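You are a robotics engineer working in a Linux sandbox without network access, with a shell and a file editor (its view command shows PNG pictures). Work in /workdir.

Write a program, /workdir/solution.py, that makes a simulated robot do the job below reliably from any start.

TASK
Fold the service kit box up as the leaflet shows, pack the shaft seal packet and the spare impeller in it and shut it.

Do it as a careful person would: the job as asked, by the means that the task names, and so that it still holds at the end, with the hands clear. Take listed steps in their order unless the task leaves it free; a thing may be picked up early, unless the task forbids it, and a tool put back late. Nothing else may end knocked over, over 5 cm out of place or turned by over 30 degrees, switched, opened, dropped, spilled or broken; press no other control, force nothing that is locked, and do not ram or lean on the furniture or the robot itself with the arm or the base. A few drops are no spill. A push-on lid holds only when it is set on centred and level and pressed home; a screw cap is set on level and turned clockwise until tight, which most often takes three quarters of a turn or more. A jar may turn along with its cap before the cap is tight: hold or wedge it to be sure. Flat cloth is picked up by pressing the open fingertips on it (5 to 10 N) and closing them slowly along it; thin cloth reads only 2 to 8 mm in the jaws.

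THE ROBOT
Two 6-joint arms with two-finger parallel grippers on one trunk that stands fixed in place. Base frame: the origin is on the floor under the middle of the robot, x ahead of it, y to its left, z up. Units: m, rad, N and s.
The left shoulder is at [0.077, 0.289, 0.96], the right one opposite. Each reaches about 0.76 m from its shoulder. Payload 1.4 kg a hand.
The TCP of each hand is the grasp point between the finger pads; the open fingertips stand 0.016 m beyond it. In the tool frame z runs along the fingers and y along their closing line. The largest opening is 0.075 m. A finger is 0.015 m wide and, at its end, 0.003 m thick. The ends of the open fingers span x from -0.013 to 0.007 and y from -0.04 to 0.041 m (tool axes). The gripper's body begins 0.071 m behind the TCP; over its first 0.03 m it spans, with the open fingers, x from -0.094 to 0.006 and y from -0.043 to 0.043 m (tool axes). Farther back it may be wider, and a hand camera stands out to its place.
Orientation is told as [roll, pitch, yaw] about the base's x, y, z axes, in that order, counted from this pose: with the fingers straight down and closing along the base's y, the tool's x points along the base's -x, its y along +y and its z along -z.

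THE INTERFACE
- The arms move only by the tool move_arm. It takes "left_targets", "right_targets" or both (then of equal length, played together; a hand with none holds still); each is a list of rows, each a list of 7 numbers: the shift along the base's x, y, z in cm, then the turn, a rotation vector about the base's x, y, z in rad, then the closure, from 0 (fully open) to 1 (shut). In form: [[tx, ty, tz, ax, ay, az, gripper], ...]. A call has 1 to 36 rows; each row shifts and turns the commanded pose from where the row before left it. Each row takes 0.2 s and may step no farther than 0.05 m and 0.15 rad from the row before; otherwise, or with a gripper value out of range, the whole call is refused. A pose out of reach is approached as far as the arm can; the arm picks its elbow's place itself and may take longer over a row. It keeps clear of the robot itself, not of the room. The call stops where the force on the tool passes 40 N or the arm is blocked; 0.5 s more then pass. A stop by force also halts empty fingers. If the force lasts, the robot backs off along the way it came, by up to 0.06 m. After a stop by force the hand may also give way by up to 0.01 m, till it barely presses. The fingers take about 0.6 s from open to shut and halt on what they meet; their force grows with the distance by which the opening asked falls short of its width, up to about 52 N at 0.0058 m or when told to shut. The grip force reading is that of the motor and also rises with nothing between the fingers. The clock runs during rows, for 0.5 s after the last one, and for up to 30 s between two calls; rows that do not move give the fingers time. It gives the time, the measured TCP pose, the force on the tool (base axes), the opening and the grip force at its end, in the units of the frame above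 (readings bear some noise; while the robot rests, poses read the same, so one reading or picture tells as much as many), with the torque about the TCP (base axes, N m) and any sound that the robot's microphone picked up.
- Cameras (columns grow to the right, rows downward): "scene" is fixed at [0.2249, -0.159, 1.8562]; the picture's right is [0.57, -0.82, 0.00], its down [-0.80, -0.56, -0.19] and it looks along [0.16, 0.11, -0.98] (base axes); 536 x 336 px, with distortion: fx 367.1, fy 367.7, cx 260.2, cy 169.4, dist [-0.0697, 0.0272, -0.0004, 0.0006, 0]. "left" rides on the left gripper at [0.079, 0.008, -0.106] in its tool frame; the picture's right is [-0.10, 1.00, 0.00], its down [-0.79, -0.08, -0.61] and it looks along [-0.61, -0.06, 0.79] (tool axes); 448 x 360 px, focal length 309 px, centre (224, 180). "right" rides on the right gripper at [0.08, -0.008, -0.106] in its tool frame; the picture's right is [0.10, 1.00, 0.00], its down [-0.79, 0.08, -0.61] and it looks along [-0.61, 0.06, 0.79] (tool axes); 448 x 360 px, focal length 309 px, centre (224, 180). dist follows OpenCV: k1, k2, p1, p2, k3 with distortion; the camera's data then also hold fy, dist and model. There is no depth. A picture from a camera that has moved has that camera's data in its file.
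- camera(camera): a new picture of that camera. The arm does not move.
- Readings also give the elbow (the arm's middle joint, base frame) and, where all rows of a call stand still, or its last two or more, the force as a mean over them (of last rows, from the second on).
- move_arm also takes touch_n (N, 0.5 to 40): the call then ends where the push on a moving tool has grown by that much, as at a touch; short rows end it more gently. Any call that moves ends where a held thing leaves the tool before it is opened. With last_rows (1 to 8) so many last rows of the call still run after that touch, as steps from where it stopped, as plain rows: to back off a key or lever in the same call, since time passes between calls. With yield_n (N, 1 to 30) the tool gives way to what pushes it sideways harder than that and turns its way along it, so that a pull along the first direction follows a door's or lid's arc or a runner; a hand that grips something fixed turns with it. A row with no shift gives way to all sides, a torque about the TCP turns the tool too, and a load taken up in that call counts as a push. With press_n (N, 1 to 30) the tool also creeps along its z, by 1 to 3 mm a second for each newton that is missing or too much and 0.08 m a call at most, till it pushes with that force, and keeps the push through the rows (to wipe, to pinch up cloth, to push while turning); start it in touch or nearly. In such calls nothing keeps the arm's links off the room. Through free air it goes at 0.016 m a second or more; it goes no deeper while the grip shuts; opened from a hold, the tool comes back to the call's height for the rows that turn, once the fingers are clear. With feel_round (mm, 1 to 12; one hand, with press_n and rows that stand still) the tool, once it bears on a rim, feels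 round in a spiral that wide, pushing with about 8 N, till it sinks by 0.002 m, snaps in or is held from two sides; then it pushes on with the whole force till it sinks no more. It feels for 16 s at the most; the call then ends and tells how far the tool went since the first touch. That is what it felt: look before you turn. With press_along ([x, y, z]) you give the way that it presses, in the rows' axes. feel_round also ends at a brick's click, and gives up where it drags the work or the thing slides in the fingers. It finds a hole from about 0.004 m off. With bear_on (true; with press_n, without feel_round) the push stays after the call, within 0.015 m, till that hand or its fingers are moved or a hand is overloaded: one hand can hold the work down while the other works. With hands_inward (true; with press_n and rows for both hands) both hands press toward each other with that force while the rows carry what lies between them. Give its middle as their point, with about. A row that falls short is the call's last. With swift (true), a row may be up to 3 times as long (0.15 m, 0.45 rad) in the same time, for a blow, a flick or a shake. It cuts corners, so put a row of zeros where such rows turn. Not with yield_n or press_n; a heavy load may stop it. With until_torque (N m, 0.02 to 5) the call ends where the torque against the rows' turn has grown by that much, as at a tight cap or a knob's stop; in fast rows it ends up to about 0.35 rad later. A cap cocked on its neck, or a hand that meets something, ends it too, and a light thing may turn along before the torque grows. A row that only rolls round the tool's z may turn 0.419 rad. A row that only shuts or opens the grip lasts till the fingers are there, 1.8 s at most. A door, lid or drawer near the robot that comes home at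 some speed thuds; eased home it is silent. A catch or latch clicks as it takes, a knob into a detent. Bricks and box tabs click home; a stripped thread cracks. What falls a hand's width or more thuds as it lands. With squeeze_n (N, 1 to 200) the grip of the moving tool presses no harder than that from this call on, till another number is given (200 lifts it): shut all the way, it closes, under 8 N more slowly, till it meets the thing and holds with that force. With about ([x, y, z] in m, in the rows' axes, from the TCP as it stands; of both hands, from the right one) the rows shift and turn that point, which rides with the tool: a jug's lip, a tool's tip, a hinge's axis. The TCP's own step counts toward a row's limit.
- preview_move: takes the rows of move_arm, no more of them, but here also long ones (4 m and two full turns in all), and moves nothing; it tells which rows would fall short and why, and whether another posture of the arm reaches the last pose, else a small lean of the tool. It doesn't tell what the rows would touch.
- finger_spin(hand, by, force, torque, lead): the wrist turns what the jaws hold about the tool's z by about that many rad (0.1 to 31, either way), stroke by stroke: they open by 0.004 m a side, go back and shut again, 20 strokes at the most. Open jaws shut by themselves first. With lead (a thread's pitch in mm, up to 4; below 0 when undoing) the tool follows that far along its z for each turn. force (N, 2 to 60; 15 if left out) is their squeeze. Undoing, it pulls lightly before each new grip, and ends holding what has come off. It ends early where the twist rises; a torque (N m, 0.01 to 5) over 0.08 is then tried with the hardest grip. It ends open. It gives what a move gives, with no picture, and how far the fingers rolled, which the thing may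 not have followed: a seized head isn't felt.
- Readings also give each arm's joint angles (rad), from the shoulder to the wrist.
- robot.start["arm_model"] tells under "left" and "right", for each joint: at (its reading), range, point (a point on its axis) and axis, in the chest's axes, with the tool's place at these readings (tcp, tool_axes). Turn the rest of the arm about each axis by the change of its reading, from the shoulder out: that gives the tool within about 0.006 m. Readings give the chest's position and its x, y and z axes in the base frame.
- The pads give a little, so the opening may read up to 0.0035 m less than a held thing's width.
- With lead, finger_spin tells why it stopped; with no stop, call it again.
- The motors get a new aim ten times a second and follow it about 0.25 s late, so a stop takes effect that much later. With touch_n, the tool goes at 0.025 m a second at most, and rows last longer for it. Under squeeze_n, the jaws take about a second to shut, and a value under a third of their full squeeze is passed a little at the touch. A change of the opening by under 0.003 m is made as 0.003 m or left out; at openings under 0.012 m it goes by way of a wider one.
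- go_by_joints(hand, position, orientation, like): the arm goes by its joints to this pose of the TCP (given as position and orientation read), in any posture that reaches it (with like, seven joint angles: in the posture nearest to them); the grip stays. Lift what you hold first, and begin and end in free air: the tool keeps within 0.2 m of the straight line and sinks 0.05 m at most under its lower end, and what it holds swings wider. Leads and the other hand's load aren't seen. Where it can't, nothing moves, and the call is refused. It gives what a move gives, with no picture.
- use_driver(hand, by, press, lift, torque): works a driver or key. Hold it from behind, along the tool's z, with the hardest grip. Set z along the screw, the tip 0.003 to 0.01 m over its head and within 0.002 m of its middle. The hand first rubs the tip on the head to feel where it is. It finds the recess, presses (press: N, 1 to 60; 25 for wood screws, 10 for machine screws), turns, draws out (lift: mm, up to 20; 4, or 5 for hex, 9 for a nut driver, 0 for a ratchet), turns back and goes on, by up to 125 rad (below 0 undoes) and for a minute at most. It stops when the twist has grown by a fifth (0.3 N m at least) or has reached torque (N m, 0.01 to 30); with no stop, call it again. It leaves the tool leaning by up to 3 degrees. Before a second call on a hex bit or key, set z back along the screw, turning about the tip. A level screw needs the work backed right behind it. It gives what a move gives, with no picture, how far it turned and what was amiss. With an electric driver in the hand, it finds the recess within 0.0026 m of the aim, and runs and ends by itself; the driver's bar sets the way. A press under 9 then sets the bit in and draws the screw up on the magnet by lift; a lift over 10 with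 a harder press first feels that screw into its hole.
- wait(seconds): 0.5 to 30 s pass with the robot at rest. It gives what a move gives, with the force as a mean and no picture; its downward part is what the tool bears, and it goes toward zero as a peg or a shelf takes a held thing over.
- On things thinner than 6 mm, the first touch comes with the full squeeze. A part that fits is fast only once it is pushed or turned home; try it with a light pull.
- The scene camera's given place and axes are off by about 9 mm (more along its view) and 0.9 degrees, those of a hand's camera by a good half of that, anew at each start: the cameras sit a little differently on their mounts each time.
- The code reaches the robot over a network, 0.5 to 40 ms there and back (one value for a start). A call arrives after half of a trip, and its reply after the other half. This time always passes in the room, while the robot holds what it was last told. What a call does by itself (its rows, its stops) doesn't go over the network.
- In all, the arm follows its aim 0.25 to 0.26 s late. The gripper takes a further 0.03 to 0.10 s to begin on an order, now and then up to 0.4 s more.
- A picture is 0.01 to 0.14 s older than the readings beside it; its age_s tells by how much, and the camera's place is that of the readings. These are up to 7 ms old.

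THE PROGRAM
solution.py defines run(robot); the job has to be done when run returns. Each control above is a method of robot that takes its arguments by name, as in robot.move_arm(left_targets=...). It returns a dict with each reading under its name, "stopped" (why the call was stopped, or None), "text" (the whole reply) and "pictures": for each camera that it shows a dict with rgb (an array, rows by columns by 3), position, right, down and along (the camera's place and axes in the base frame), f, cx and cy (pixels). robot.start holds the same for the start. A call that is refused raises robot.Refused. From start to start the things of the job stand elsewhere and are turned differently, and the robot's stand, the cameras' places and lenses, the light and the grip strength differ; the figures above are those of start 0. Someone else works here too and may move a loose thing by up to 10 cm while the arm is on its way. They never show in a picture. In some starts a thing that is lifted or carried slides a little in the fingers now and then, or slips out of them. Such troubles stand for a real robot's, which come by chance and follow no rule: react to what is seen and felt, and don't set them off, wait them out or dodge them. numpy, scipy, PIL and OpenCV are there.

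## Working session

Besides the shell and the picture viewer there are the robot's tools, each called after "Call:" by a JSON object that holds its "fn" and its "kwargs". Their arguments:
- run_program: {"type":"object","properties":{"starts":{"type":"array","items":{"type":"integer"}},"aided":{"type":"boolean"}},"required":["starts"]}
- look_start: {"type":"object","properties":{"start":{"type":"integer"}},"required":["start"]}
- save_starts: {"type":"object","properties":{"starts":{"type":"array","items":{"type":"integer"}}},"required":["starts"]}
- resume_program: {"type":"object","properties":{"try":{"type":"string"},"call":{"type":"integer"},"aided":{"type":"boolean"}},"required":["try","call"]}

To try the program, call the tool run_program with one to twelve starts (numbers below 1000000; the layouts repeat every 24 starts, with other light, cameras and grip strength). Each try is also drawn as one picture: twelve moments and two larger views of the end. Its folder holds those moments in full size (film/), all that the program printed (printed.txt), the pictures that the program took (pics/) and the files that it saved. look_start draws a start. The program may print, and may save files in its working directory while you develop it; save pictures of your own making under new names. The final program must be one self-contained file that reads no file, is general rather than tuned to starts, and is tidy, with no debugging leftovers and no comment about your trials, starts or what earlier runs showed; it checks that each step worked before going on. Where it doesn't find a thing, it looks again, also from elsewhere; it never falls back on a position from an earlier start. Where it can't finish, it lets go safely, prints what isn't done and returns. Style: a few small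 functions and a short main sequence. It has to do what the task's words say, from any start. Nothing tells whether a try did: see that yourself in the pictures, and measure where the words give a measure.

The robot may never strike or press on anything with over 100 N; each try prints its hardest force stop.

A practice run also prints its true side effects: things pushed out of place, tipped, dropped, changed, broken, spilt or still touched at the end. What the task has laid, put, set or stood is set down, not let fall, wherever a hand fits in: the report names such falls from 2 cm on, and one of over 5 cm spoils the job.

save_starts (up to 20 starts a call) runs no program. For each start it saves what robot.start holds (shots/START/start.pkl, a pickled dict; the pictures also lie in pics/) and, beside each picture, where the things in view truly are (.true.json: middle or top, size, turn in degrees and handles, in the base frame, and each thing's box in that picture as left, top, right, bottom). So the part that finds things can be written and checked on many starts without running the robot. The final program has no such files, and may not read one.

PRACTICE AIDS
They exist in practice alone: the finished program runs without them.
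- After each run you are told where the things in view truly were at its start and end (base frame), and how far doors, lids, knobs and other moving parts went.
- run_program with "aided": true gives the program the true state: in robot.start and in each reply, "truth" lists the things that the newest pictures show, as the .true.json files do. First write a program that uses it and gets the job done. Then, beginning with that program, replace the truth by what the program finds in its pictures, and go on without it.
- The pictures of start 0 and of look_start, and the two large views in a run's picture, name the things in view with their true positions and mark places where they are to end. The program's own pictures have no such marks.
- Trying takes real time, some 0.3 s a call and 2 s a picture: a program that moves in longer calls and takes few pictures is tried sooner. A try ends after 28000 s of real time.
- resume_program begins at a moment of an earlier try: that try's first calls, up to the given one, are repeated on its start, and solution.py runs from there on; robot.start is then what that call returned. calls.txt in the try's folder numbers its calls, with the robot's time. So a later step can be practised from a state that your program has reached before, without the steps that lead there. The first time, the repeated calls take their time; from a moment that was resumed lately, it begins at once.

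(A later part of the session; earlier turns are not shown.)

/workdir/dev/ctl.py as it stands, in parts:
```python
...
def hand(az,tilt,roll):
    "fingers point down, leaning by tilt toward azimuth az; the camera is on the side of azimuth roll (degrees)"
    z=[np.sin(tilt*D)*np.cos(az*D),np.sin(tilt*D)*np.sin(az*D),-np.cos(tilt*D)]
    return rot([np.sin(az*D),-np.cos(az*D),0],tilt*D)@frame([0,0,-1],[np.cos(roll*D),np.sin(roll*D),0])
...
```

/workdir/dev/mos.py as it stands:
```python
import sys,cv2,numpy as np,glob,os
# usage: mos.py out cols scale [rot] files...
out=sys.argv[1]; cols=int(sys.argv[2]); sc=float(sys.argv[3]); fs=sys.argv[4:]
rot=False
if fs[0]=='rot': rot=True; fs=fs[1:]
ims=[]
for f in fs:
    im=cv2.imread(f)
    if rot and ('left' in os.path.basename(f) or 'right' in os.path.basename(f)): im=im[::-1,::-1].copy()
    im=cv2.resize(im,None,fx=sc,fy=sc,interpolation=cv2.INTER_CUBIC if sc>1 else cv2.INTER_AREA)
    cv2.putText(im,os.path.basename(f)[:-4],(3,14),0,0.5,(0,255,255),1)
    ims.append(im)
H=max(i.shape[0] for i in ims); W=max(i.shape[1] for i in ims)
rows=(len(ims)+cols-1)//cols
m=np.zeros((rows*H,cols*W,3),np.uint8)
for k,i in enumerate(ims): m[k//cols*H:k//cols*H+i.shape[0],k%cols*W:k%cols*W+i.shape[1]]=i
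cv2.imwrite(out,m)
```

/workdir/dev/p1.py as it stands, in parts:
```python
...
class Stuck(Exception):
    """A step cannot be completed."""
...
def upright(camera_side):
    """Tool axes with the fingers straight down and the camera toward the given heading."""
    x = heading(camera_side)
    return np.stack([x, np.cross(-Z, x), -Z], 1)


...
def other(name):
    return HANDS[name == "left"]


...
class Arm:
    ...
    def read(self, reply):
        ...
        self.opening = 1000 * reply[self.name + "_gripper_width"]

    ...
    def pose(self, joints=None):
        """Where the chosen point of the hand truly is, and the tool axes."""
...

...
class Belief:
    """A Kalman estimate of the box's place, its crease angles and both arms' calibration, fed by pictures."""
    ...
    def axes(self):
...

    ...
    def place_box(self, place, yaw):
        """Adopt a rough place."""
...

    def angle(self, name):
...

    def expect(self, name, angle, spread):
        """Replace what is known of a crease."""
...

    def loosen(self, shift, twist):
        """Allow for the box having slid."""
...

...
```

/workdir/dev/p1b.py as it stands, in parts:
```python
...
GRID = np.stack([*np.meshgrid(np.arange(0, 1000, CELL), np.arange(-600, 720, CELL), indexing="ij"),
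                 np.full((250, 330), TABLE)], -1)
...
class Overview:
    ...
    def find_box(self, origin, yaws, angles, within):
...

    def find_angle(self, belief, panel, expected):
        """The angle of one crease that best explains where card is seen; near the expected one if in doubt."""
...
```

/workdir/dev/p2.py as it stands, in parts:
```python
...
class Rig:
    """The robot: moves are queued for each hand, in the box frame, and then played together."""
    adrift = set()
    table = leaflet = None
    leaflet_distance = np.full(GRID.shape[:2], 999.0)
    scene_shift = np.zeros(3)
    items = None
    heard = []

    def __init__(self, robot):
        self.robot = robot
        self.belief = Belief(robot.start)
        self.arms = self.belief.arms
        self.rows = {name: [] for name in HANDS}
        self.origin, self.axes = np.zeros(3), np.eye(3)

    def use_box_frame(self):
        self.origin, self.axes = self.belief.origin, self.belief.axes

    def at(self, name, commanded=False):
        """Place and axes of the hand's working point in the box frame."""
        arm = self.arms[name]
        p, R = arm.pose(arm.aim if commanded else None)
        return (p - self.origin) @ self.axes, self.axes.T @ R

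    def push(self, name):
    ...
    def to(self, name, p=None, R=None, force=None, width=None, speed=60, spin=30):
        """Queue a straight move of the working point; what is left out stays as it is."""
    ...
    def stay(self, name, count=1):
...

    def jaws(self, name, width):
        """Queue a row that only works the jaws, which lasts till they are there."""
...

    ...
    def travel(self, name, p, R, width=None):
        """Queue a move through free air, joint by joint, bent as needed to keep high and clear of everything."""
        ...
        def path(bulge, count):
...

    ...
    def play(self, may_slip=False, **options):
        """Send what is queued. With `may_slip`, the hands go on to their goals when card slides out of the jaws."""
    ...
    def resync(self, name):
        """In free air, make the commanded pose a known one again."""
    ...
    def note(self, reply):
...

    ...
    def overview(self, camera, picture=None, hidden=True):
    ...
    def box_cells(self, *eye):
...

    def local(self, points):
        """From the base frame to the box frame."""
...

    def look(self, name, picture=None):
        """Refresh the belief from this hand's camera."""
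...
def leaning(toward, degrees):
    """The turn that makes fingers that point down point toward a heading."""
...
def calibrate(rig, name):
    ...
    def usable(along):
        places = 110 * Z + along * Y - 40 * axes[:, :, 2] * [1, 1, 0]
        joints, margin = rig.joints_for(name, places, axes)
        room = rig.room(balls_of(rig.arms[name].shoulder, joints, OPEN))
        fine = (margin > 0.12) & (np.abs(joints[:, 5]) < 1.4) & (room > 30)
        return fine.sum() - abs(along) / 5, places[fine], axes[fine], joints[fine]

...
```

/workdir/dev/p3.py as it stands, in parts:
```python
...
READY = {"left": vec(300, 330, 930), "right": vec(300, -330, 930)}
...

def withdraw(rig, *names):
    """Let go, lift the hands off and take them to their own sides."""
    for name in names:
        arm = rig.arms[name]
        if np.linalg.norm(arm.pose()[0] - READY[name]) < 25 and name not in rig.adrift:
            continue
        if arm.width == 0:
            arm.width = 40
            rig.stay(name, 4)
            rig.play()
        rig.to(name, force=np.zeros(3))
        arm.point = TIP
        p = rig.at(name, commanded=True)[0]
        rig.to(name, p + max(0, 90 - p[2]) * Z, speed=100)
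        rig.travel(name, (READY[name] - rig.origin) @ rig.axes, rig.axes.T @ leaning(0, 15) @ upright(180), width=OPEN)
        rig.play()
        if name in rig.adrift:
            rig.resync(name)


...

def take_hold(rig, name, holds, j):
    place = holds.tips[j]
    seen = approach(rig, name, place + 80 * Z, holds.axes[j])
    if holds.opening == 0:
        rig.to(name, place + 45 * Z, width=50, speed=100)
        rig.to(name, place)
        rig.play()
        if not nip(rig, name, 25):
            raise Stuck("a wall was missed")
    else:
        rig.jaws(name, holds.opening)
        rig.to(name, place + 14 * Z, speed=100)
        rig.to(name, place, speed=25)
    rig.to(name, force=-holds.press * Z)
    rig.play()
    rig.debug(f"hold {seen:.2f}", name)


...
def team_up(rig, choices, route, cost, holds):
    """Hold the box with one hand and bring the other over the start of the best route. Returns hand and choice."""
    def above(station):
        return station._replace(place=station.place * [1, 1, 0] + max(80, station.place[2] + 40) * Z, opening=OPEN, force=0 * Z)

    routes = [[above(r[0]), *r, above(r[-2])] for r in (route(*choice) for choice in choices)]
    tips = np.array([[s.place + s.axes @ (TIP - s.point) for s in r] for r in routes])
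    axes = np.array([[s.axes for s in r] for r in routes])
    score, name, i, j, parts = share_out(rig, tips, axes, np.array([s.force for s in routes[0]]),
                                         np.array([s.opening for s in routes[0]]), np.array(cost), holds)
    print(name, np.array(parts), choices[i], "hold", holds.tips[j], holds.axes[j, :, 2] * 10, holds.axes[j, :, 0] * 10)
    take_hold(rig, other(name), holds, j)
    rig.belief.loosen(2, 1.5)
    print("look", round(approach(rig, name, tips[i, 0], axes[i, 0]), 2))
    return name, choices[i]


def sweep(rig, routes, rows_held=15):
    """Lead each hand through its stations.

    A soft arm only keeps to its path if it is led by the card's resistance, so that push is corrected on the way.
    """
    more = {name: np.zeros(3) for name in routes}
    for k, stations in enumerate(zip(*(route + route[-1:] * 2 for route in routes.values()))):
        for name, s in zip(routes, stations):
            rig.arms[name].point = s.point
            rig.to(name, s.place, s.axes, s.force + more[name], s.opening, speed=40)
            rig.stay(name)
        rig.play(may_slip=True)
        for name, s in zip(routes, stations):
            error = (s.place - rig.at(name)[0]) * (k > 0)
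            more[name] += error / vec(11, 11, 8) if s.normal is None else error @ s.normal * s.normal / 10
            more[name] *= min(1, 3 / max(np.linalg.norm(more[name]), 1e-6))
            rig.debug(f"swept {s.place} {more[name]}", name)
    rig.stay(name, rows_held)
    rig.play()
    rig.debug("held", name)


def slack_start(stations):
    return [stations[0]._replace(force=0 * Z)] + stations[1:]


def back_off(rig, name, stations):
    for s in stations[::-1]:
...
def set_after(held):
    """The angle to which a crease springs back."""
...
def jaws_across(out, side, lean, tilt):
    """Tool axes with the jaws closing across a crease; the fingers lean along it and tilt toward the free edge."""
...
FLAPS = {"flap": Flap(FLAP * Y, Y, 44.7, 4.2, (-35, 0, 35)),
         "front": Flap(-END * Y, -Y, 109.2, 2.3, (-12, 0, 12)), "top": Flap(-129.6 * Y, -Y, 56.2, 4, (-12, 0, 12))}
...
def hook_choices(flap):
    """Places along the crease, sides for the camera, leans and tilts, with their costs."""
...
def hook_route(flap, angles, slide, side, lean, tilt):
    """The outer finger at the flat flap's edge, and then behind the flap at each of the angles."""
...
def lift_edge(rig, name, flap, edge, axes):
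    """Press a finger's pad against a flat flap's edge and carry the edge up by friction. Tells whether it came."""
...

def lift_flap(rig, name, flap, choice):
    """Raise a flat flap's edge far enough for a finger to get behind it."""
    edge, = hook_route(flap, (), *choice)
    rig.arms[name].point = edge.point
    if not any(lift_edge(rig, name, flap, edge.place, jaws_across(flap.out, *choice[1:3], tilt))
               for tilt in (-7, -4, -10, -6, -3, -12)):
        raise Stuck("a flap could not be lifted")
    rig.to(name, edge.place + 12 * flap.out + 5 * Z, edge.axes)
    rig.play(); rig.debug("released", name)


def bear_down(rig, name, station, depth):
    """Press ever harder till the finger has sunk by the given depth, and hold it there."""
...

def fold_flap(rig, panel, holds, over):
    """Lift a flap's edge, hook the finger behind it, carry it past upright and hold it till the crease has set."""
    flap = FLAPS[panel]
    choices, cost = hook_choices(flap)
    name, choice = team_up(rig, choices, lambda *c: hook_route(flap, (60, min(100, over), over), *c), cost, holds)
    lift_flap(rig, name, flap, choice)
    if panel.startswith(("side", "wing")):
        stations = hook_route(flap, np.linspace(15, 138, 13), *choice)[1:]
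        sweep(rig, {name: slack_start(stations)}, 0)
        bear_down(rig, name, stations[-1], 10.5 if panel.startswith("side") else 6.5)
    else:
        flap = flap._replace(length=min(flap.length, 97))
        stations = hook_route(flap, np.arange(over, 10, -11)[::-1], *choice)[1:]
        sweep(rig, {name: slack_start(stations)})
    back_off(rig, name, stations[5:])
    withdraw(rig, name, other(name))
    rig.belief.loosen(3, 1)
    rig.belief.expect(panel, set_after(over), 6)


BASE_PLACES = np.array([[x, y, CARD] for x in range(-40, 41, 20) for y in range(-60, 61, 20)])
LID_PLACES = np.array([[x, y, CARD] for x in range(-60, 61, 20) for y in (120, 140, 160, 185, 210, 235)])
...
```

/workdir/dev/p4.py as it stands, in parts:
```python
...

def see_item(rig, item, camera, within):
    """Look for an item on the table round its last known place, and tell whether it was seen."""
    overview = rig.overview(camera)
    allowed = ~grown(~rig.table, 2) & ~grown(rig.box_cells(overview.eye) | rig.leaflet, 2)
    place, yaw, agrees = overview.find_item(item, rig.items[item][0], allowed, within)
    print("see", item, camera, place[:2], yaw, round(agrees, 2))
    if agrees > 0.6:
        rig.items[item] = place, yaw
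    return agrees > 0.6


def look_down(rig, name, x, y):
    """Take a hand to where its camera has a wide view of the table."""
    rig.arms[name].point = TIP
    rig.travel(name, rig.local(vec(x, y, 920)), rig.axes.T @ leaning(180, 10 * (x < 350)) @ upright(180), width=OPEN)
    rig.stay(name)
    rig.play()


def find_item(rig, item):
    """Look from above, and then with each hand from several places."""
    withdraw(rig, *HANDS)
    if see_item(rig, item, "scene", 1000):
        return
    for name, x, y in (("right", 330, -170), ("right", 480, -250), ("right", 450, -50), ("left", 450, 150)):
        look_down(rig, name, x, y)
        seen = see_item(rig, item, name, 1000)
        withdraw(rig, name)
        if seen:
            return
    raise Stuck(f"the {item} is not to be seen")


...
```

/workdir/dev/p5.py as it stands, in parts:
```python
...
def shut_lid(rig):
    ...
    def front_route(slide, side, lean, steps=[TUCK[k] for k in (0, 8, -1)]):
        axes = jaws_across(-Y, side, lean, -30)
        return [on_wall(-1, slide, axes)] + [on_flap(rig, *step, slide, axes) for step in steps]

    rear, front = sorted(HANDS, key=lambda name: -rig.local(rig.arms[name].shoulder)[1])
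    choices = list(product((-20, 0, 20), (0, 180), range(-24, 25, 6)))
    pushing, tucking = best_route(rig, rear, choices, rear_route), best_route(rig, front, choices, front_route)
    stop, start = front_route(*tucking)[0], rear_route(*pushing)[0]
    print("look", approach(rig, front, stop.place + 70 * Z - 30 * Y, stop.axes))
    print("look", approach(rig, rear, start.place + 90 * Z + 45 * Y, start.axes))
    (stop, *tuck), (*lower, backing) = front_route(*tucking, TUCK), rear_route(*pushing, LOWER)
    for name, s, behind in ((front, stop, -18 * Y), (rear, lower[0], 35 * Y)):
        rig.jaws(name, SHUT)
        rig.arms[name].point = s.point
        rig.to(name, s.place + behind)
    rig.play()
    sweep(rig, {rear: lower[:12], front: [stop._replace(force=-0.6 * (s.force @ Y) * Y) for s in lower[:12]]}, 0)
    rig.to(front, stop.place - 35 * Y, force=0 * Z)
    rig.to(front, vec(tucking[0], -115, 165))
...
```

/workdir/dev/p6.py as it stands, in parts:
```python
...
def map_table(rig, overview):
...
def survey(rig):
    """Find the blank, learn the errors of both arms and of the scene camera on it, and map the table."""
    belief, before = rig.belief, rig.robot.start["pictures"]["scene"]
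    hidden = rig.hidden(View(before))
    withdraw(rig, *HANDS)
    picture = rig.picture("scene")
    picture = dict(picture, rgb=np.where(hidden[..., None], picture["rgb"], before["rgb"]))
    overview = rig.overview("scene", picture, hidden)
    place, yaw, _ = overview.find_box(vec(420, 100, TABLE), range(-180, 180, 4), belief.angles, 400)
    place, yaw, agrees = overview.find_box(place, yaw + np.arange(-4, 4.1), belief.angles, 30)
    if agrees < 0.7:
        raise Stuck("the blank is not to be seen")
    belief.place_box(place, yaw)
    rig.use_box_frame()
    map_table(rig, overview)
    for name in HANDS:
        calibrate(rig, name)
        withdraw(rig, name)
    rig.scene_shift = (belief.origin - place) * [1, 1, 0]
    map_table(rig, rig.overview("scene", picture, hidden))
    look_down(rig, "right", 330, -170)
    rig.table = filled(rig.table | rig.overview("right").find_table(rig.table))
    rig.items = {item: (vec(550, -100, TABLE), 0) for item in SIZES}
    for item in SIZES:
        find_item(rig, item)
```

Call:
{"fn": "run_program", "kwargs": {"starts": [18,9,10,77], "aided": true}}

```text
start 18: the program ran to its end; ended at 50 s after 31 calls; force stops 0; side effects: none; picture: runs/110_start18/film.png
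truly, at the start (base frame, m): service kit box middle [0.305, 0.233, 0.741], turned 27.0 degrees; shaft seal packet middle [0.545, 0.174, 0.749], turned -173.0 degrees; service kit box inside top [0.304, 0.234, 0.743], turned 27.0 degrees; spare impeller middle [0.567, -0.144, 0.748], turned 110.0 degrees; service kit box right side middle [0.405, 0.285, 0.741], turned to -0.0 degrees (shut 90.0, open 0.0); service kit box right back ear middle [0.358, 0.376, 0.741], turned to 0.0 degrees (shut 90.0, open 0.0); service kit box back wall middle [0.257, 0.324, 0.741], turned to -0.0 degrees (shut 90.0, open 0.0); service kit box right front ear middle [0.452, 0.194, 0.741], turned to -0.0 degrees (shut 90.0, open 0.0); service kit box front wall middle [0.352, 0.141, 0.741], turned to -0.0 degrees (shut 90.0, open 0.0); service kit box right lid wing middle [0.301, 0.461, 0.741], turned to 0.0 degrees (shut 90.0, open 0.0); service kit box lid middle [0.212, 0.411, 0.741], turned to 0.0 degrees (shut 90.0, open 0.0); leaflet middle [0.445, 0.536, 0.873], turned -51.0 degrees; service kit box wall top middle [0.366, 0.114, 0.741], turned to -0.0 degrees (shut 90.0, open 0.0); service kit box left side middle [0.204, 0.18, 0.741], turned to -0.0 degrees (shut 90.0, open 0.0); service kit box left back ear middle [0.157, 0.272, 0.741], turned to 0.0 degrees (shut 90.0, open 0.0); service kit box inner wall middle [0.38, 0.088, 0.741], turned to -0.0 degrees (shut 90.0, open 0.0)
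truly, at the end (base frame, m): service kit box middle [0.305, 0.233, 0.741], turned 27.0 degrees; shaft seal packet middle [0.545, 0.174, 0.749], turned -173.0 degrees; service kit box inside top [0.304, 0.234, 0.743], turned 27.0 degrees; spare impeller middle [0.567, -0.144, 0.748], turned 110.0 degrees; service kit box back wall middle [0.257, 0.324, 0.741], turned to -0.0 degrees (shut 90.0, open 0.0); service kit box right back ear middle [0.358, 0.376, 0.741], turned to 0.0 degrees (shut 90.0, open 0.0); service kit box right side middle [0.405, 0.285, 0.741], turned to -0.0 degrees (shut 90.0, open 0.0); service kit box lid middle [0.212, 0.411, 0.741], turned to 0.0 degrees (shut 90.0, open 0.0); service kit box right lid wing middle [0.301, 0.461, 0.741], turned to 0.0 degrees (shut 90.0, open 0.0); service kit box left back ear middle [0.157, 0.272, 0.741], turned to 0.0 degrees (shut 90.0, open 0.0); service kit box left side middle [0.204, 0.18, 0.741], turned to -0.0 degrees (shut 90.0, open 0.0); leaflet middle [0.445, 0.536, 0.873], turned -51.0 degrees; service kit box front wall middle [0.352, 0.141, 0.741], turned to -0.0 degrees (shut 90.0, open 0.0); service kit box right front ear middle [0.452, 0.194, 0.741], turned to -0.0 degrees (shut 90.0, open 0.0); service kit box lid flap middle [0.169, 0.494, 0.741], turned to 0.0 degrees (shut 90.0, open 0.0); service kit box wall top middle [0.366, 0.114, 0.741], turned to -0.0 degrees (shut 90.0, open 0.0)
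truly, parts that move: service kit box right side turns from 90 (shut) to 0 (open) degrees: -0 at the start, -0 to -0 on the way, -0 at the end; service kit box right back ear turns from 90 (shut) to 0 (open) degrees: 0 at the start, 0 to 0 on the way, 0 at the end; service kit box back wall turns from 90 (shut) to 0 (open) degrees: -0 at the start, -0 to -0 on the way, -0 at the end; service kit box right front ear turns from 90 (shut) to 0 (open) degrees: -0 at the start, -0 to -0 on the way, -0 at the end; service kit box front wall turns from 90 (shut) to 0 (open) degrees: -0 at the start, -0 to -0 on the way, -0 at the end; service kit box right lid wing turns from 90 (shut) to 0 (open) degrees: 0 at the start, 0 to 0 on the way, 0 at the end; service kit box lid turns from 90 (shut) to 0 (open) degrees: 0 at the start, 0 to 0 on the way, 0 at the end; service kit box wall top turns from 90 (shut) to 0 (open) degrees: -0 at the start, -0 to -0 on the way, -0 at the end

start 9: the program ran to its end; ended at 51 s after 31 calls; force stops 0; side effects: none; picture: runs/110_start9/film.png
truly, at the start (base frame, m): service kit box middle [0.285, 0.142, 0.741], turned 40.0 degrees; shaft seal packet middle [0.557, -0.002, 0.749], turned -164.0 degrees; service kit box inside top [0.284, 0.143, 0.743], turned 40.0 degrees; spare impeller middle [0.445, -0.078, 0.748], turned -162.0 degrees; service kit box right side middle [0.372, 0.214, 0.741], turned to -0.0 degrees (shut 90.0, open 0.0); service kit box right back ear middle [0.307, 0.293, 0.741], turned to 0.0 degrees (shut 90.0, open 0.0); service kit box back wall middle [0.219, 0.221, 0.741], turned to -0.0 degrees (shut 90.0, open 0.0); service kit box left front ear middle [0.264, -0.009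, 0.741], turned to -0.0 degrees (shut 90.0, open 0.0); service kit box right front ear middle [0.438, 0.135, 0.741], turned to -0.0 degrees (shut 90.0, open 0.0); service kit box inner wall middle [0.389, 0.017, 0.741], turned to -0.0 degrees (shut 90.0, open 0.0); service kit box right lid wing middle [0.233, 0.365, 0.741], turned to 0.0 degrees (shut 90.0, open 0.0); service kit box wall top middle [0.37, 0.04, 0.741], turned to -0.0 degrees (shut 90.0, open 0.0); service kit box front wall middle [0.351, 0.063, 0.741], turned to -0.0 degrees (shut 90.0, open 0.0); service kit box lid middle [0.157, 0.297, 0.741], turned to 0.0 degrees (shut 90.0, open 0.0); service kit box left side middle [0.198, 0.07, 0.741], turned to -0.0 degrees (shut 90.0, open 0.0); service kit box left back ear middle [0.133, 0.149, 0.741], turned to 0.0 degrees (shut 90.0, open 0.0)
truly, at the end (base frame, m): service kit box middle [0.285, 0.142, 0.741], turned 40.0 degrees; shaft seal packet middle [0.557, -0.002, 0.749], turned -164.0 degrees; service kit box inside top [0.284, 0.143, 0.743], turned 40.0 degrees; spare impeller middle [0.445, -0.078, 0.748], turned -162.0 degrees; service kit box right back ear middle [0.307, 0.293, 0.741], turned to 0.0 degrees (shut 90.0, open 0.0); service kit box right lid wing middle [0.233, 0.365, 0.741], turned to 0.0 degrees (shut 90.0, open 0.0); service kit box back wall middle [0.219, 0.221, 0.741], turned to -0.0 degrees (shut 90.0, open 0.0); service kit box right side middle [0.372, 0.214, 0.741], turned to -0.0 degrees (shut 90.0, open 0.0); service kit box lid middle [0.157, 0.297, 0.741], turned to 0.0 degrees (shut 90.0, open 0.0); leaflet middle [0.555, 0.391, 0.873], turned -41.0 degrees; service kit box lid flap middle [0.097,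 0.369, 0.741], turned to 0.0 degrees (shut 90.0, open 0.0); service kit box right front ear middle [0.438, 0.135, 0.741], turned to -0.0 degrees (shut 90.0, open 0.0); service kit box left lid wing middle [0.076, 0.234, 0.741], turned to 0.0 degrees (shut 90.0, open 0.0); service kit box left back ear middle [0.133, 0.149, 0.741], turned to 0.0 degrees (shut 90.0, open 0.0); service kit box front wall middle [0.351, 0.063, 0.741], turned to -0.0 degrees (shut 90.0, open 0.0); service kit box left side middle [0.198, 0.07, 0.741], turned to -0.0 degrees (shut 90.0, open 0.0)
truly, parts that move: service kit box right side turns from 90 (shut) to 0 (open) degrees: -0 at the start, -0 to -0 on the way, -0 at the end; service kit box right back ear turns from 90 (shut) to 0 (open) degrees: 0 at the start, 0 to 0 on the way, 0 at the end; service kit box back wall turns from 90 (shut) to 0 (open) degrees: -0 at the start, -0 to -0 on the way, -0 at the end; service kit box left front ear turns from 90 (shut) to 0 (open) degrees: -0 at the start, -0 to -0 on the way, -0 at the end; service kit box right front ear turns from 90 (shut) to 0 (open) degrees: -0 at the start, -0 to -0 on the way, -0 at the end; service kit box inner wall turns from 90 (shut) to 0 (open) degrees: -0 at the start, -0 to -0 on the way, -0 at the end; service kit box right lid wing turns from 90 (shut) to 0 (open) degrees: 0 at the start, 0 to 0 on the way, 0 at the end; service kit box wall top turns from 90 (shut) to 0 (open) degrees: -0 at the start, -0 to -0 on the way, -0 at the end

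start 10: the program ran to its end; ended at 49 s after 31 calls; force stops 0; side effects: none; picture: runs/110_start10/film.png
truly, at the start (base frame, m): service kit box middle [0.338, 0.235, 0.741], turned 23.0 degrees; shaft seal packet middle [0.645, 0.043, 0.749], turned 147.0 degrees; service kit box inside top [0.338, 0.237, 0.743], turned 23.0 degrees; spare impeller middle [0.451, -0.03, 0.748], turned 95.0 degrees; service kit box back wall middle [0.298, 0.33, 0.741], turned to -0.0 degrees (shut 90.0, open 0.0); service kit box right side middle [0.443, 0.279, 0.741], turned to -0.0 degrees (shut 90.0, open 0.0); service kit box right back ear middle [0.403, 0.373, 0.741], turned to 0.0 degrees (shut 90.0, open 0.0); service kit box front wall middle [0.379, 0.14, 0.741], turned to -0.0 degrees (shut 90.0, open 0.0); service kit box left side middle [0.234, 0.191, 0.741], turned to -0.0 degrees (shut 90.0, open 0.0); service kit box right front ear middle [0.482, 0.184, 0.741], turned to -0.0 degrees (shut 90.0, open 0.0); service kit box left back ear middle [0.195, 0.286, 0.741], turned to 0.0 degrees (shut 90.0, open 0.0); service kit box wall top middle [0.39, 0.112, 0.741], turned to -0.0 degrees (shut 90.0, open 0.0); service kit box lid middle [0.26, 0.421, 0.741], turned to 0.0 degrees (shut 90.0, open 0.0); service kit box right lid wing middle [0.353, 0.463, 0.741], turned to 0.0 degrees (shut 90.0, open 0.0); service kit box inner wall middle [0.402, 0.085, 0.741], turned to -0.0 degrees (shut 90.0, open 0.0); service kit box left front ear middle [0.274, 0.097, 0.741], turned to -0.0 degrees (shut 90.0, open 0.0)
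truly, at the end (base frame, m): service kit box middle [0.338, 0.235, 0.741], turned 23.0 degrees; shaft seal packet middle [0.645, 0.043, 0.749], turned 147.0 degrees; service kit box inside top [0.338, 0.237, 0.743], turned 23.0 degrees; spare impeller middle [0.451, -0.03, 0.748], turned 95.0 degrees; service kit box back wall middle [0.298, 0.33, 0.741], turned to -0.0 degrees (shut 90.0, open 0.0); service kit box lid middle [0.26, 0.421, 0.741], turned to 0.0 degrees (shut 90.0, open 0.0); service kit box right back ear middle [0.403, 0.373, 0.741], turned to 0.0 degrees (shut 90.0, open 0.0); service kit box left back ear middle [0.195, 0.286, 0.741], turned to 0.0 degrees (shut 90.0, open 0.0); service kit box right lid wing middle [0.353, 0.463, 0.741], turned to 0.0 degrees (shut 90.0, open 0.0); service kit box left lid wing middle [0.165, 0.384, 0.741], turned to 0.0 degrees (shut 90.0, open 0.0); service kit box right side middle [0.443, 0.279, 0.741], turned to -0.0 degrees (shut 90.0, open 0.0); service kit box left side middle [0.234, 0.191, 0.741], turned to -0.0 degrees (shut 90.0, open 0.0); service kit box lid flap middle [0.224, 0.507, 0.741], turned to 0.0 degrees (shut 90.0, open 0.0); service kit box front wall middle [0.379, 0.14, 0.741], turned to -0.0 degrees (shut 90.0, open 0.0); leaflet middle [0.549, 0.477, 0.873], turned -54.0 degrees; service kit box right front ear middle [0.482, 0.184, 0.741], turned to -0.0 degrees (shut 90.0, open 0.0)
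truly, parts that move: service kit box back wall turns from 90 (shut) to 0 (open) degrees: -0 at the start, -0 to -0 on the way, -0 at the end; service kit box right side turns from 90 (shut) to 0 (open) degrees: -0 at the start, -0 to -0 on the way, -0 at the end; service kit box right back ear turns from 90 (shut) to 0 (open) degrees: 0 at the start, 0 to 0 on the way, 0 at the end; service kit box front wall turns from 90 (shut) to 0 (open) degrees: -0 at the start, -0 to -0 on the way, -0 at the end; service kit box left side turns from 90 (shut) to 0 (open) degrees: -0 at the start, -0 to -0 on the way, -0 at the end; service kit box right front ear turns from 90 (shut) to 0 (open) degrees: -0 at the start, -0 to -0 on the way, -0 at the end; service kit box left back ear turns from 90 (shut) to 0 (open) degrees: 0 at the start, 0 to 0 on the way, 0 at the end; service kit box wall top turns from 90 (shut) to 0 (open) degrees: -0 at the start, -0 to -0 on the way, -0 at the end

start 77: the program ran to its end; ended at 67 s after 41 calls; force stops 0; side effects: none; picture: runs/110_start77/film.png
truly, at the start (base frame, m): service kit box middle [0.399, 0.084, 0.741], turned 22.0 degrees; shaft seal packet middle [0.713, 0.063, 0.749], turned -166.0 degrees; service kit box inside top [0.398, 0.086, 0.743], turned 22.0 degrees; spare impeller middle [0.543, -0.14, 0.748], turned 6.0 degrees; service kit box back wall middle [0.36, 0.18, 0.741], turned to -0.0 degrees (shut 90.0, open 0.0); service kit box lid middle [0.323, 0.271, 0.741], turned to 0.0 degrees (shut 90.0, open 0.0); service kit box left back ear middle [0.256, 0.137, 0.741], turned to 0.0 degrees (shut 90.0, open 0.0); service kit box left lid wing middle [0.227, 0.235,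 0.741], turned to 0.0 degrees (shut 90.0, open 0.0); service kit box right back ear middle [0.465, 0.222, 0.741], turned to 0.0 degrees (shut 90.0, open 0.0); service kit box right lid wing middle [0.417, 0.312, 0.741], turned to 0.0 degrees (shut 90.0, open 0.0); service kit box left side middle [0.294, 0.042, 0.741], turned to -0.0 degrees (shut 90.0, open 0.0); service kit box lid flap middle [0.288, 0.357, 0.741], turned to 0.0 degrees (shut 90.0, open 0.0); service kit box right side middle [0.504, 0.127, 0.741], turned to -0.0 degrees (shut 90.0, open 0.0); service kit box front wall middle [0.438, -0.011, 0.741], turned to -0.0 degrees (shut 90.0, open 0.0); service kit box left front ear middle [0.333, -0.053, 0.741], turned to -0.0 degrees (shut 90.0, open 0.0); leaflet middle [0.541, 0.438, 0.873], turned -33.0 degrees
truly, at the end (base frame, m): service kit box middle [0.399, 0.084, 0.741], turned 22.0 degrees; shaft seal packet middle [0.713, 0.063, 0.749], turned -166.0 degrees; service kit box inside top [0.398, 0.086, 0.743], turned 22.0 degrees; spare impeller middle [0.543, -0.14, 0.748], turned 6.0 degrees; service kit box lid flap middle [0.288, 0.357, 0.741], turned to 0.0 degrees (shut 90.0, open 0.0); service kit box lid middle [0.323, 0.271, 0.741], turned to 0.0 degrees (shut 90.0, open 0.0); service kit box right lid wing middle [0.417, 0.312, 0.741], turned to 0.0 degrees (shut 90.0, open 0.0); service kit box left lid wing middle [0.227, 0.235, 0.741], turned to 0.0 degrees (shut 90.0, open 0.0); service kit box back wall middle [0.36, 0.18, 0.741], turned to -0.0 degrees (shut 90.0, open 0.0); service kit box right back ear middle [0.465, 0.222, 0.741], turned to 0.0 degrees (shut 90.0, open 0.0); service kit box left back ear middle [0.256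, 0.137, 0.741], turned to 0.0 degrees (shut 90.0, open 0.0); leaflet middle [0.541, 0.438, 0.873], turned -33.0 degrees; service kit box left front ear middle [0.333, -0.053, 0.741], turned to -0.0 degrees (shut 90.0, open 0.0); service kit box right side middle [0.504, 0.127, 0.741], turned to -0.0 degrees (shut 90.0, open 0.0); service kit box left side middle [0.294, 0.042, 0.741], turned to -0.0 degrees (shut 90.0, open 0.0); service kit box inner wall middle [0.46, -0.066, 0.741], turned to -0.0 degrees (shut 90.0, open 0.0)
truly, parts that move: service kit box back wall turns from 90 (shut) to 0 (open) degrees: -0 at the start, -0 to -0 on the way, -0 at the end; service kit box lid turns from 90 (shut) to 0 (open) degrees: 0 at the start, 0 to 0 on the way, 0 at the end; service kit box left back ear turns from 90 (shut) to 0 (open) degrees: 0 at the start, 0 to 0 on the way, 0 at the end; service kit box left lid wing turns from 90 (shut) to 0 (open) degrees: 0 at the start, 0 to 0 on the way, 0 at the end; service kit box right back ear turns from 90 (shut) to 0 (open) degrees: 0 at the start, 0 to 0 on the way, 0 at the end; service kit box right lid wing turns from 90 (shut) to 0 (open) degrees: 0 at the start, 0 to 0 on the way, 0 at the end; service kit box left side turns from 90 (shut) to 0 (open) degrees: -0 at the start, -0 to -0 on the way, -0 at the end; service kit box lid flap turns from 90 (shut) to 0 (open) degrees: 0 at the start, 0 to 0 on the way, 0 at the end
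```

```bash
cd /workdir; for d in $(ls -d runs/*/ | sort -V | tail -4); do echo $d; cat $d/log.txt | tr -s ' ' | cut -c1-200; done
```

```text
runs/110_start9/
calibrate left 81 [ -6.9 0. 110. ] [0.94, 0.96, 0.91, 0.99, 0.42] True
calibrate right 41 [ -6.9 -40. 110. ] [0.98, 0.73, 0.92, 1.0, 0.81] True
see packet scene [559.8 -3.2] 16 0.97
see impeller scene [451.7 -86.1] 0 0.88
items [array([ 2.8, -1.2]), array([ 6.7, -8.1])] shift [ 11.7 -16.3 -0. ]
31 == surv box[285 142 741] 40 t0 | est[283. 147.1 739.8 40.7] 
runs/110_start10/
calibrate left 79 [ -6.9 0. 110. ] [0.94, 0.94, 0.99, 0.98, 0.88] True
calibrate right 7 [-18.8 0. 110. ] [0.94, 0.91, 0.87, 0.97, 0.93] True
see packet scene [652.3 26.4] 148 0.99
see impeller scene [455.2 -55.4] 0 0.98
items [array([ 7.3, -16.6]), array([ 4.2, -25.4])] shift [ 11.6 -36.5 0. ]
31 == surv box[338 235 741] 23 t0 | est[336.3 231.3 740.9 22.8] 
runs/110_start18/
calibrate left 79 [ -6.9 0. 110. ] [0.95, 0.88, 0.89, 0.97, 0.95] True
calibrate right 8 [-18.8 0. 110. ] [0.85, 0.8, 0.98, 0.95, 0.88] True
see packet scene [545.6 175.1] 8 0.99
see impeller scene [ 562.8 -154.6] 0 0.98
items [array([0.6, 1.1]), array([ -4.2, -10.6])] shift [-24.8 -4.3 -0. ]
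31 == surv box[305 233 741] 27 t0 | est[300.2 232.7 739.9 27.8] 
runs/110_start77/
calibrate left 73 [ -6.9 40. 110. ] [0.92, 0.91, 0.94, 0.9, 0.76] True
calibrate right 38 [ -6.9 -40. 110. ] [0.93, 0.98, 0.9, 0.97, 0.88] True
see packet scene [ 4. -596.] 0 0.0
see packet right [ 4. -596.] 0 0.0
see packet right [ 4. -596.] 0 0.0
see packet right [ 4. -596.] 0 0.0
see packet left [ 4. -596.] 0 0.0
Traceback (most recent call last):
 File "/workdir/dev/devkit.py", line 54, in staged
 f(rig); spy.take(spy.wait(seconds=0.5)); show(rig,'== '+f.__name__,est=True)
 ~^^^^^
 File "solution.py", line 13, in surv
 survey(g); print('items',[(g.items[n][0]-trueitem(g,n)[0])[:2] for n in SIZES],'shift',g.scene_shift)
 ~~~~~~^^^
 File "/workdir/dev/p6.py", line 37, in survey
 find_item(rig, item)
 ~~~~~~~~~^^^^^^^^^^^
 File "/workdir/dev/p4.py", line 39, in find_item
 raise Stuck(f"the {item} is not to be seen")
p1.Stuck: the packet is not to be seen

41 failed l:6,261,196 P1,-0,-6 w75.0 g0 r:-245,-352,191 P0,0,-1 w75.0 g0 box[399 84 741] 22 t0 | est[394.7 85.7 739.8 22. ] 
```

```bash
cd /workdir; sed -i 's|return fine.sum() - abs(along) / 5|return min(fine.sum(), 40) - abs(along) / 10|' dev/p2.py; ls runs/110_start77/pics/*.png | tail -5 | xargs python3 dev/mos.py dev/out/m.png 5 0.7 no; ls runs/110_start77/pics/*.png | tail -6
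```

```text
runs/110_start77/pics/033_right.png
runs/110_start77/pics/035_scene.png
runs/110_start77/pics/037_right.png
runs/110_start77/pics/041_right.png
runs/110_start77/pics/045_right.png
runs/110_start77/pics/049_left.png[ WARN:0@0.010] global loadsave.cpp:275 findDecoder imread_('no'): can't open/read file: check file path/integrity
Traceback (most recent call last):
  File "/workdir/dev/mos.py", line 10, in <module>
    im=cv2.resize(im,None,fx=sc,fy=sc,interpolation=cv2.INTER_CUBIC if sc>1 else cv2.INTER_AREA)
cv2.error: OpenCV(4.12.0) /io/opencv/modules/imgproc/src/resize.cpp:4208: error: (-215:Assertion failed) !ssize.empty() in function 'resize'
```

View /workdir/dev/out/m.png

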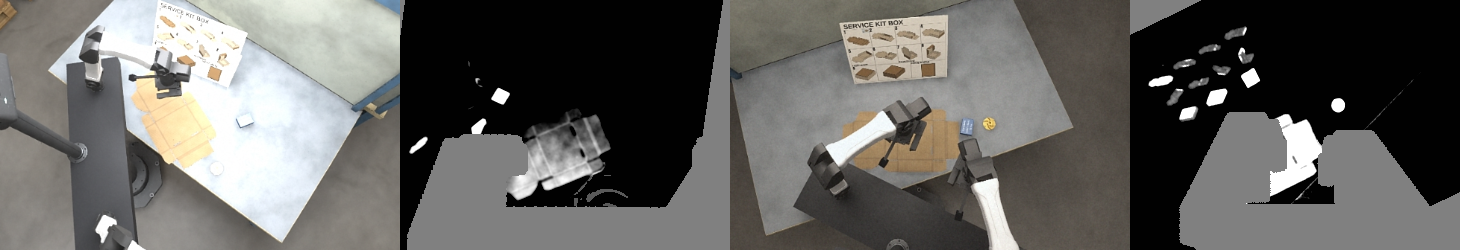

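```bash
cd /workdir; cat > dev/t17.py <<'E'
import sys,pickle,glob; sys.path.insert(0,'/workdir/dev')
from p6 import *
ims=[]
for d in sys.argv[1:]:
    P=pickle.load(open(d+'/pics.pkl','rb')); g=pickle.load(open('/workdir/dev/ck/110_start9_surv.pkl','rb'))[0]
    for h,a in g.arms.items(): a.cal=g.belief.x[g.belief.CAL[h]]
    g.belief.x[g.belief.ANGLES.stop:]=np.r_[Arm.USUAL,Arm.USUAL]
    p=[p for p in P if p['cam']=='scene'][0]; g.note(p['r']); g.table=None; g.scene_shift=np.zeros(3)
    o=g.overview('scene',p['pic']); pl,yaw,ag=o.find_box(vec(420,100,TABLE),range(0,90,2),g.belief.angles,400); g.belief.place_box(pl,yaw)
    map_table(g,o)
    im=np.zeros(g.table.shape+(3,),np.uint8); im[o.seen]=50; im[g.table]=160; im[g.table&~o.seen]=120; im[g.leaflet]=(150,220,250); im[g.box_cells()]=(60,110,170)
    w=np.clip(o.warmth*400+100,0,255).astype(np.uint8)
    q=[p for p in P if p['cam']=='right'][5]
    ims.append(np.hstack([im[::-1,::-1],cv2.cvtColor(w[::-1,::-1],cv2.COLOR_GRAY2BGR),cv2.resize(p['pic']['rgb'][...,::-1],(400,250)),cv2.resize(q['pic']['rgb'][...,::-1],(311,250))]))
cv2.imwrite('dev/out/m.png',np.vstack(ims))
E
python3 dev/t17.py runs/110_start77 runs/110_start18 runs/110_start10
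```

```text
(no output)
```

View /workdir/dev/out/m.png

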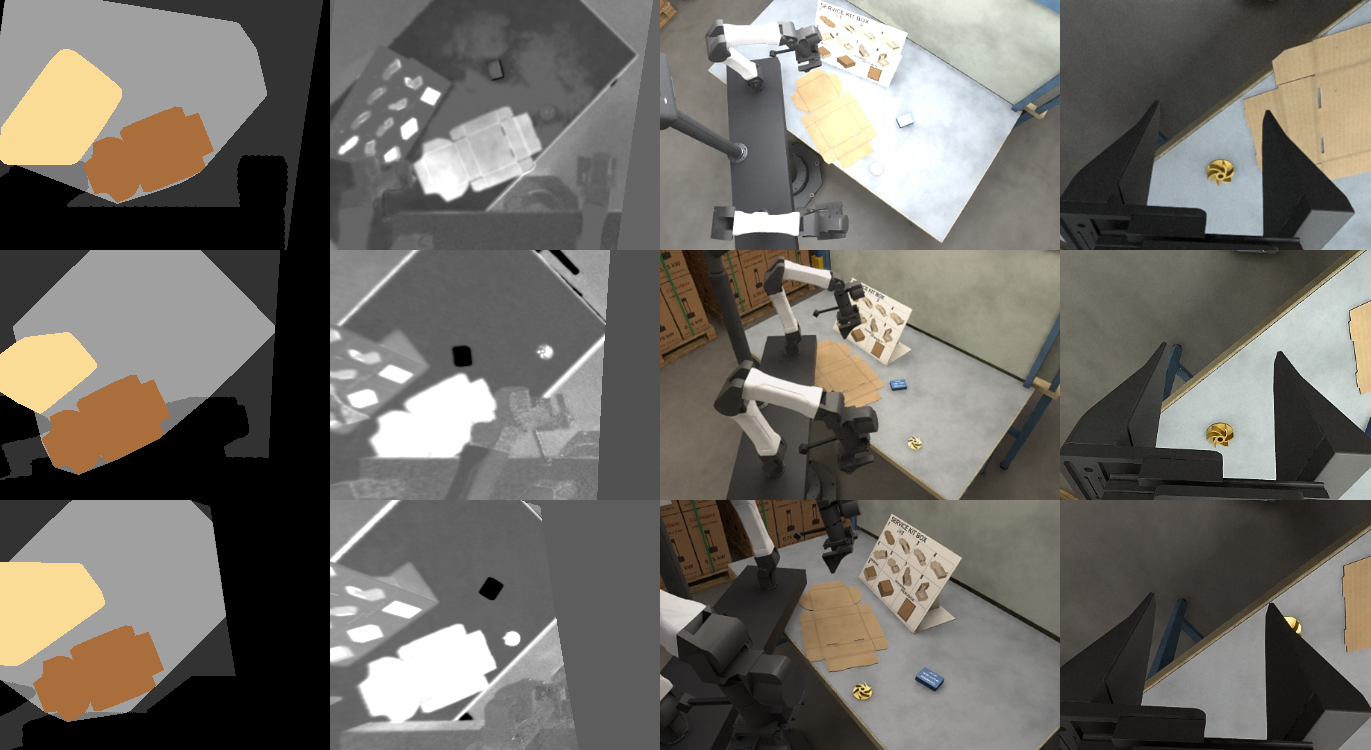

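```bash
cd /workdir; python3 - <<'E'
s=open('dev/p4.py').read()
s=s.replace("def look_down(rig, name, x, y):","def look_down(rig, name, x, y, lean):")
s=s.replace("leaning(180, 10 * (x < 350)) @","leaning(0, lean) @")
s=s.replace('''    for name, x, y in (("right", 330, -170), ("right", 480, -250), ("right", 450, -50), ("left", 450, 150)):
        look_down(rig, name, x, y)
''','''    for name, *vantage in VANTAGES:
        look_down(rig, name, *vantage)
''')
s=s.replace('''

def see_item''','''
# a hand, its place over the table, and how far its fingers lean ahead
VANTAGES = [("right", 350, -170, -5), ("right", 450, -170, 22), ("left", 450, 80, 22), ("right", 440, -40, 0),
            ("right", 500, -300, 15), ("left", 380, 150, 0)]


def see_item''',1)
open('dev/p4.py','w').write(s)
s=open('dev/p6.py').read()
s=s.replace('look_down(rig, "right", 330, -170)','look_down(rig, *VANTAGES[0])')
open('dev/p6.py','w').write(s)
E
for i in $(seq 55); do [ -f dev/grid.pkl ] && break; sleep 10; done; ls -la dev/grid.pkl
```

```text
ls: cannot access 'dev/grid.pkl': No such file or directory
```

```bash
cd /workdir; python3 - <<'E'
s=open('dev/p3.py').read()
a=s.index("def withdraw"); b=s.index("def take_hold")
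s=s[:a]+'''def lift_off(rig, name):
    """Let go and raise the hand."""
    arm = rig.arms[name]
    if arm.width == 0:
        rig.to(name, force=0 * Z)
        rig.jaws(name, min(arm.opening + 30, OPEN))
        rig.play(may_slip=True)
    rig.to(name, force=0 * Z)
    arm.point = TIP
    p = rig.at(name, commanded=True)[0]
    rig.to(name, p + max(np.clip(150 - p[2], 0, 30), 90 - p[2]) * Z, speed=100)


def withdraw(rig, *names):
    """Take the hands to their own sides."""
    for name in names:
        if np.linalg.norm(rig.arms[name].pose()[0] - READY[name]) > 25:
            lift_off(rig, name)
            rig.travel(name, rig.local(READY[name]), rig.axes.T @ leaning(0, 15) @ upright(180), width=OPEN)
            rig.play(may_slip=True)
        if name in rig.adrift:
            rig.resync(name)


def hover(rig, name, tip, axes):
    rig.arms[name].point = TIP
    rig.travel(name, tip, axes, width=OPEN)
    rig.stay(name)
    rig.play()


def approach(rig, name, tip, axes):
    """Hover at a place in the box frame and see exactly where the box is, from higher up if need be."""
    for higher in (0, 70, 0):
        origin = rig.origin
        hover(rig, name, tip + higher * Z, axes)
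        share = rig.look(name)
        print("look", name, round(share, 2))
        if np.linalg.norm(rig.origin - origin) > 35:
            raise Stuck("the box is not where it was")
        if share > 0.55 and not higher:
            return
    raise Stuck("the box's outline is not to be seen")


'''+s[b:]
s=s.replace("    seen = approach(rig, name, place + 80 * Z, holds.axes[j])","    approach(rig, name, place + 80 * Z, holds.axes[j])")
s=s.replace('rig.debug(f"hold {seen:.2f}", name)','rig.debug("hold", name)')
s=s.replace('''    print("look", round(approach(rig, name, tips[i, 0], axes[i, 0]), 2))
    return name, choices[i]
''','''    approach(rig, name, tips[i, 0], axes[i, 0])
    rig.vantage = tips[i, -1], axes[i, -1]
    return name, choices[i]


def inspect(rig, name, panel, expected, least):
    """Read a crease's angle from above the finished work, and withdraw both hands."""
    rig.belief.loosen(3, 1)
    rig.belief.expect(panel, expected, 6)
    lift_off(rig, name)
    hover(rig, name, *rig.vantage)
    picture = rig.picture(name)
    rig.belief.expect(panel, rig.overview(name, picture).find_angle(rig.belief, panel, expected), 6)
    print("coarse", panel, rig.belief.angle(panel))
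    share = rig.look(name, picture)
    print("fine", round(share, 2), round(rig.belief.angle(panel)))
    withdraw(rig, name, other(name))
    if rig.belief.angle(panel) < least:
        raise Stuck(f"the {panel} does not stay folded")
''')
s=s.replace("np.array([s.opening for s in routes[0]]), np.array(cost), holds)","np.array([s.opening for s in routes[0]]), rig.vary(cost), holds)")
a=s.index("def fold_flap"); b=s.index("BASE_PLACES = ")
s=s[:a]+'''def fold_flap(rig, panel, holds, over, least):
    """Lift a flap's edge, hook the finger behind it, carry it past upright and hold it till the crease has set."""
    flap = FLAPS[panel]
    choices, cost = hook_choices(flap)
    name, choice = team_up(rig, choices, lambda *c: hook_route(flap, (60, min(100, over), over), *c), cost, holds)
    lift_flap(rig, name, flap, choice, rig.belief.angle(panel))
    if panel.startswith(("side", "wing")):
        stations = hook_route(flap, np.linspace(15, 138, 13), *choice)[1:]
        sweep(rig, {name: slack_start(stations)}, 0)
        bear_down(rig, name, stations[-1], (10.5 if "side" in panel else 6.5) + 4 * (rig.belief.angle(panel) > 70))
    else:
        flap = flap._replace(length=min(flap.length, 97))
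        stations = hook_route(flap, np.arange(over, 10, -11)[::-1], *choice)[1:]
        sweep(rig, {name: slack_start(stations)})
    back_off(rig, name, stations[5:])
    for ear in NAMES:
        if PANELS[ear][0] == panel and "ear" in ear:
            rig.belief.expect(ear, -28, 10)
    inspect(rig, name, panel, set_after(over), least)


'''+s[b:]
s=s.replace('''def lift_flap(rig, name, flap, choice):
    """Raise a flat flap's edge far enough for a finger to get behind it."""''','''def lift_flap(rig, name, flap, choice, angle):
    """Raise a flap's edge far enough for a finger to get behind it, and put the finger there."""''')
s=s.replace('''    if not any(lift_edge(rig, name, flap, edge.place, jaws_across(flap.out, *choice[1:3], tilt))
               for tilt in (-7, -4, -10, -6, -3, -12)):
        raise Stuck("a flap could not be lifted")
''','''    if angle > 9:
        rig.to(name, edge.place + 12 * flap.out + 75 * Z)
    elif not any(lift_edge(rig, name, flap, edge.place, jaws_across(flap.out, *choice[1:3], tilt))
                 for tilt in (-7, -4, -10, -6, -3, -12)):
        raise Stuck("a flap could not be lifted")
''')
s=s.replace('''    rig.debug("held", name)
    back_off(rig, name, stations[11:])
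    rig.play()
    rig.debug("back", name)
    withdraw(rig, name, other(name))
    rig.belief.loosen(3, 1)
    rig.belief.expect(panel, set_after(choice[-1]), 8)
''','''    rig.debug("held", name)
    if not 1 < rig.arms[name].opening < 4.5:
        raise Stuck(f"the {panel} has slipped out")
    back_off(rig, name, stations[11:])
    inspect(rig, name, panel, set_after(choice[-1]), 50)
''')
s=s.replace('''    withdraw(rig, name, other(name))
    rig.belief.loosen(3, 1)
    for panel in ("front", "top", "inner", "front ear+", "front ear-", "side+", "side-"):
        rig.belief.expect(panel, 90, 2)
''','''    for panel in ("top", "inner", "front ear+", "front ear-", "side+", "side-"):
        rig.belief.expect(panel, 90, 1.5)
    inspect(rig, name, "front", 90, 80)
    rig.belief.expect("front", 90, 1)
''')
open('dev/p3.py','w').write(s)
s=open('dev/p2.py').read()
a=s.index("    adrift = set()"); b=s.index("    def use_box_frame")
s=s[:a]+'''
    def __init__(self, robot):
        self.robot = robot
        self.belief = Belief(robot.start)
        self.arms = self.belief.arms
        self.rows = {name: [] for name in HANDS}
        self.origin, self.axes = np.zeros(3), np.eye(3)
        self.adrift, self.heard, self.items, self.retries = set(), [], {}, 0
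        self.table = self.leaflet = self.vantage = None
        self.leaflet_distance, self.scene_shift = np.full(GRID.shape[:2], 999.0), np.zeros(3)

    def vary(self, cost):
        """Costs with some noise on them after a setback, so that another way is tried."""
        return cost + 0.15 * min(self.retries, 2) * np.random.default_rng(self.retries).normal(size=np.shape(cost))

'''+s[b:]
open('dev/p2.py','w').write(s)
s=open('dev/p5.py').read()
s=s.replace('''    print("look", approach(rig, front, stop.place + 70 * Z - 30 * Y, stop.axes))
    print("look", approach(rig, rear, start.place + 90 * Z + 45 * Y, start.axes))
''','''    approach(rig, front, stop.place + 70 * Z - 30 * Y, stop.axes)
    approach(rig, rear, start.place + 90 * Z + 45 * Y, start.axes)
''')
open('dev/p5.py','w').write(s)
E
for i in $(seq 56); do [ -f dev/grid.pkl ] && break; sleep 10; done; ls -la dev/grid.pkl
```

```text
ls: cannot access 'dev/grid.pkl': No such file or directory
```

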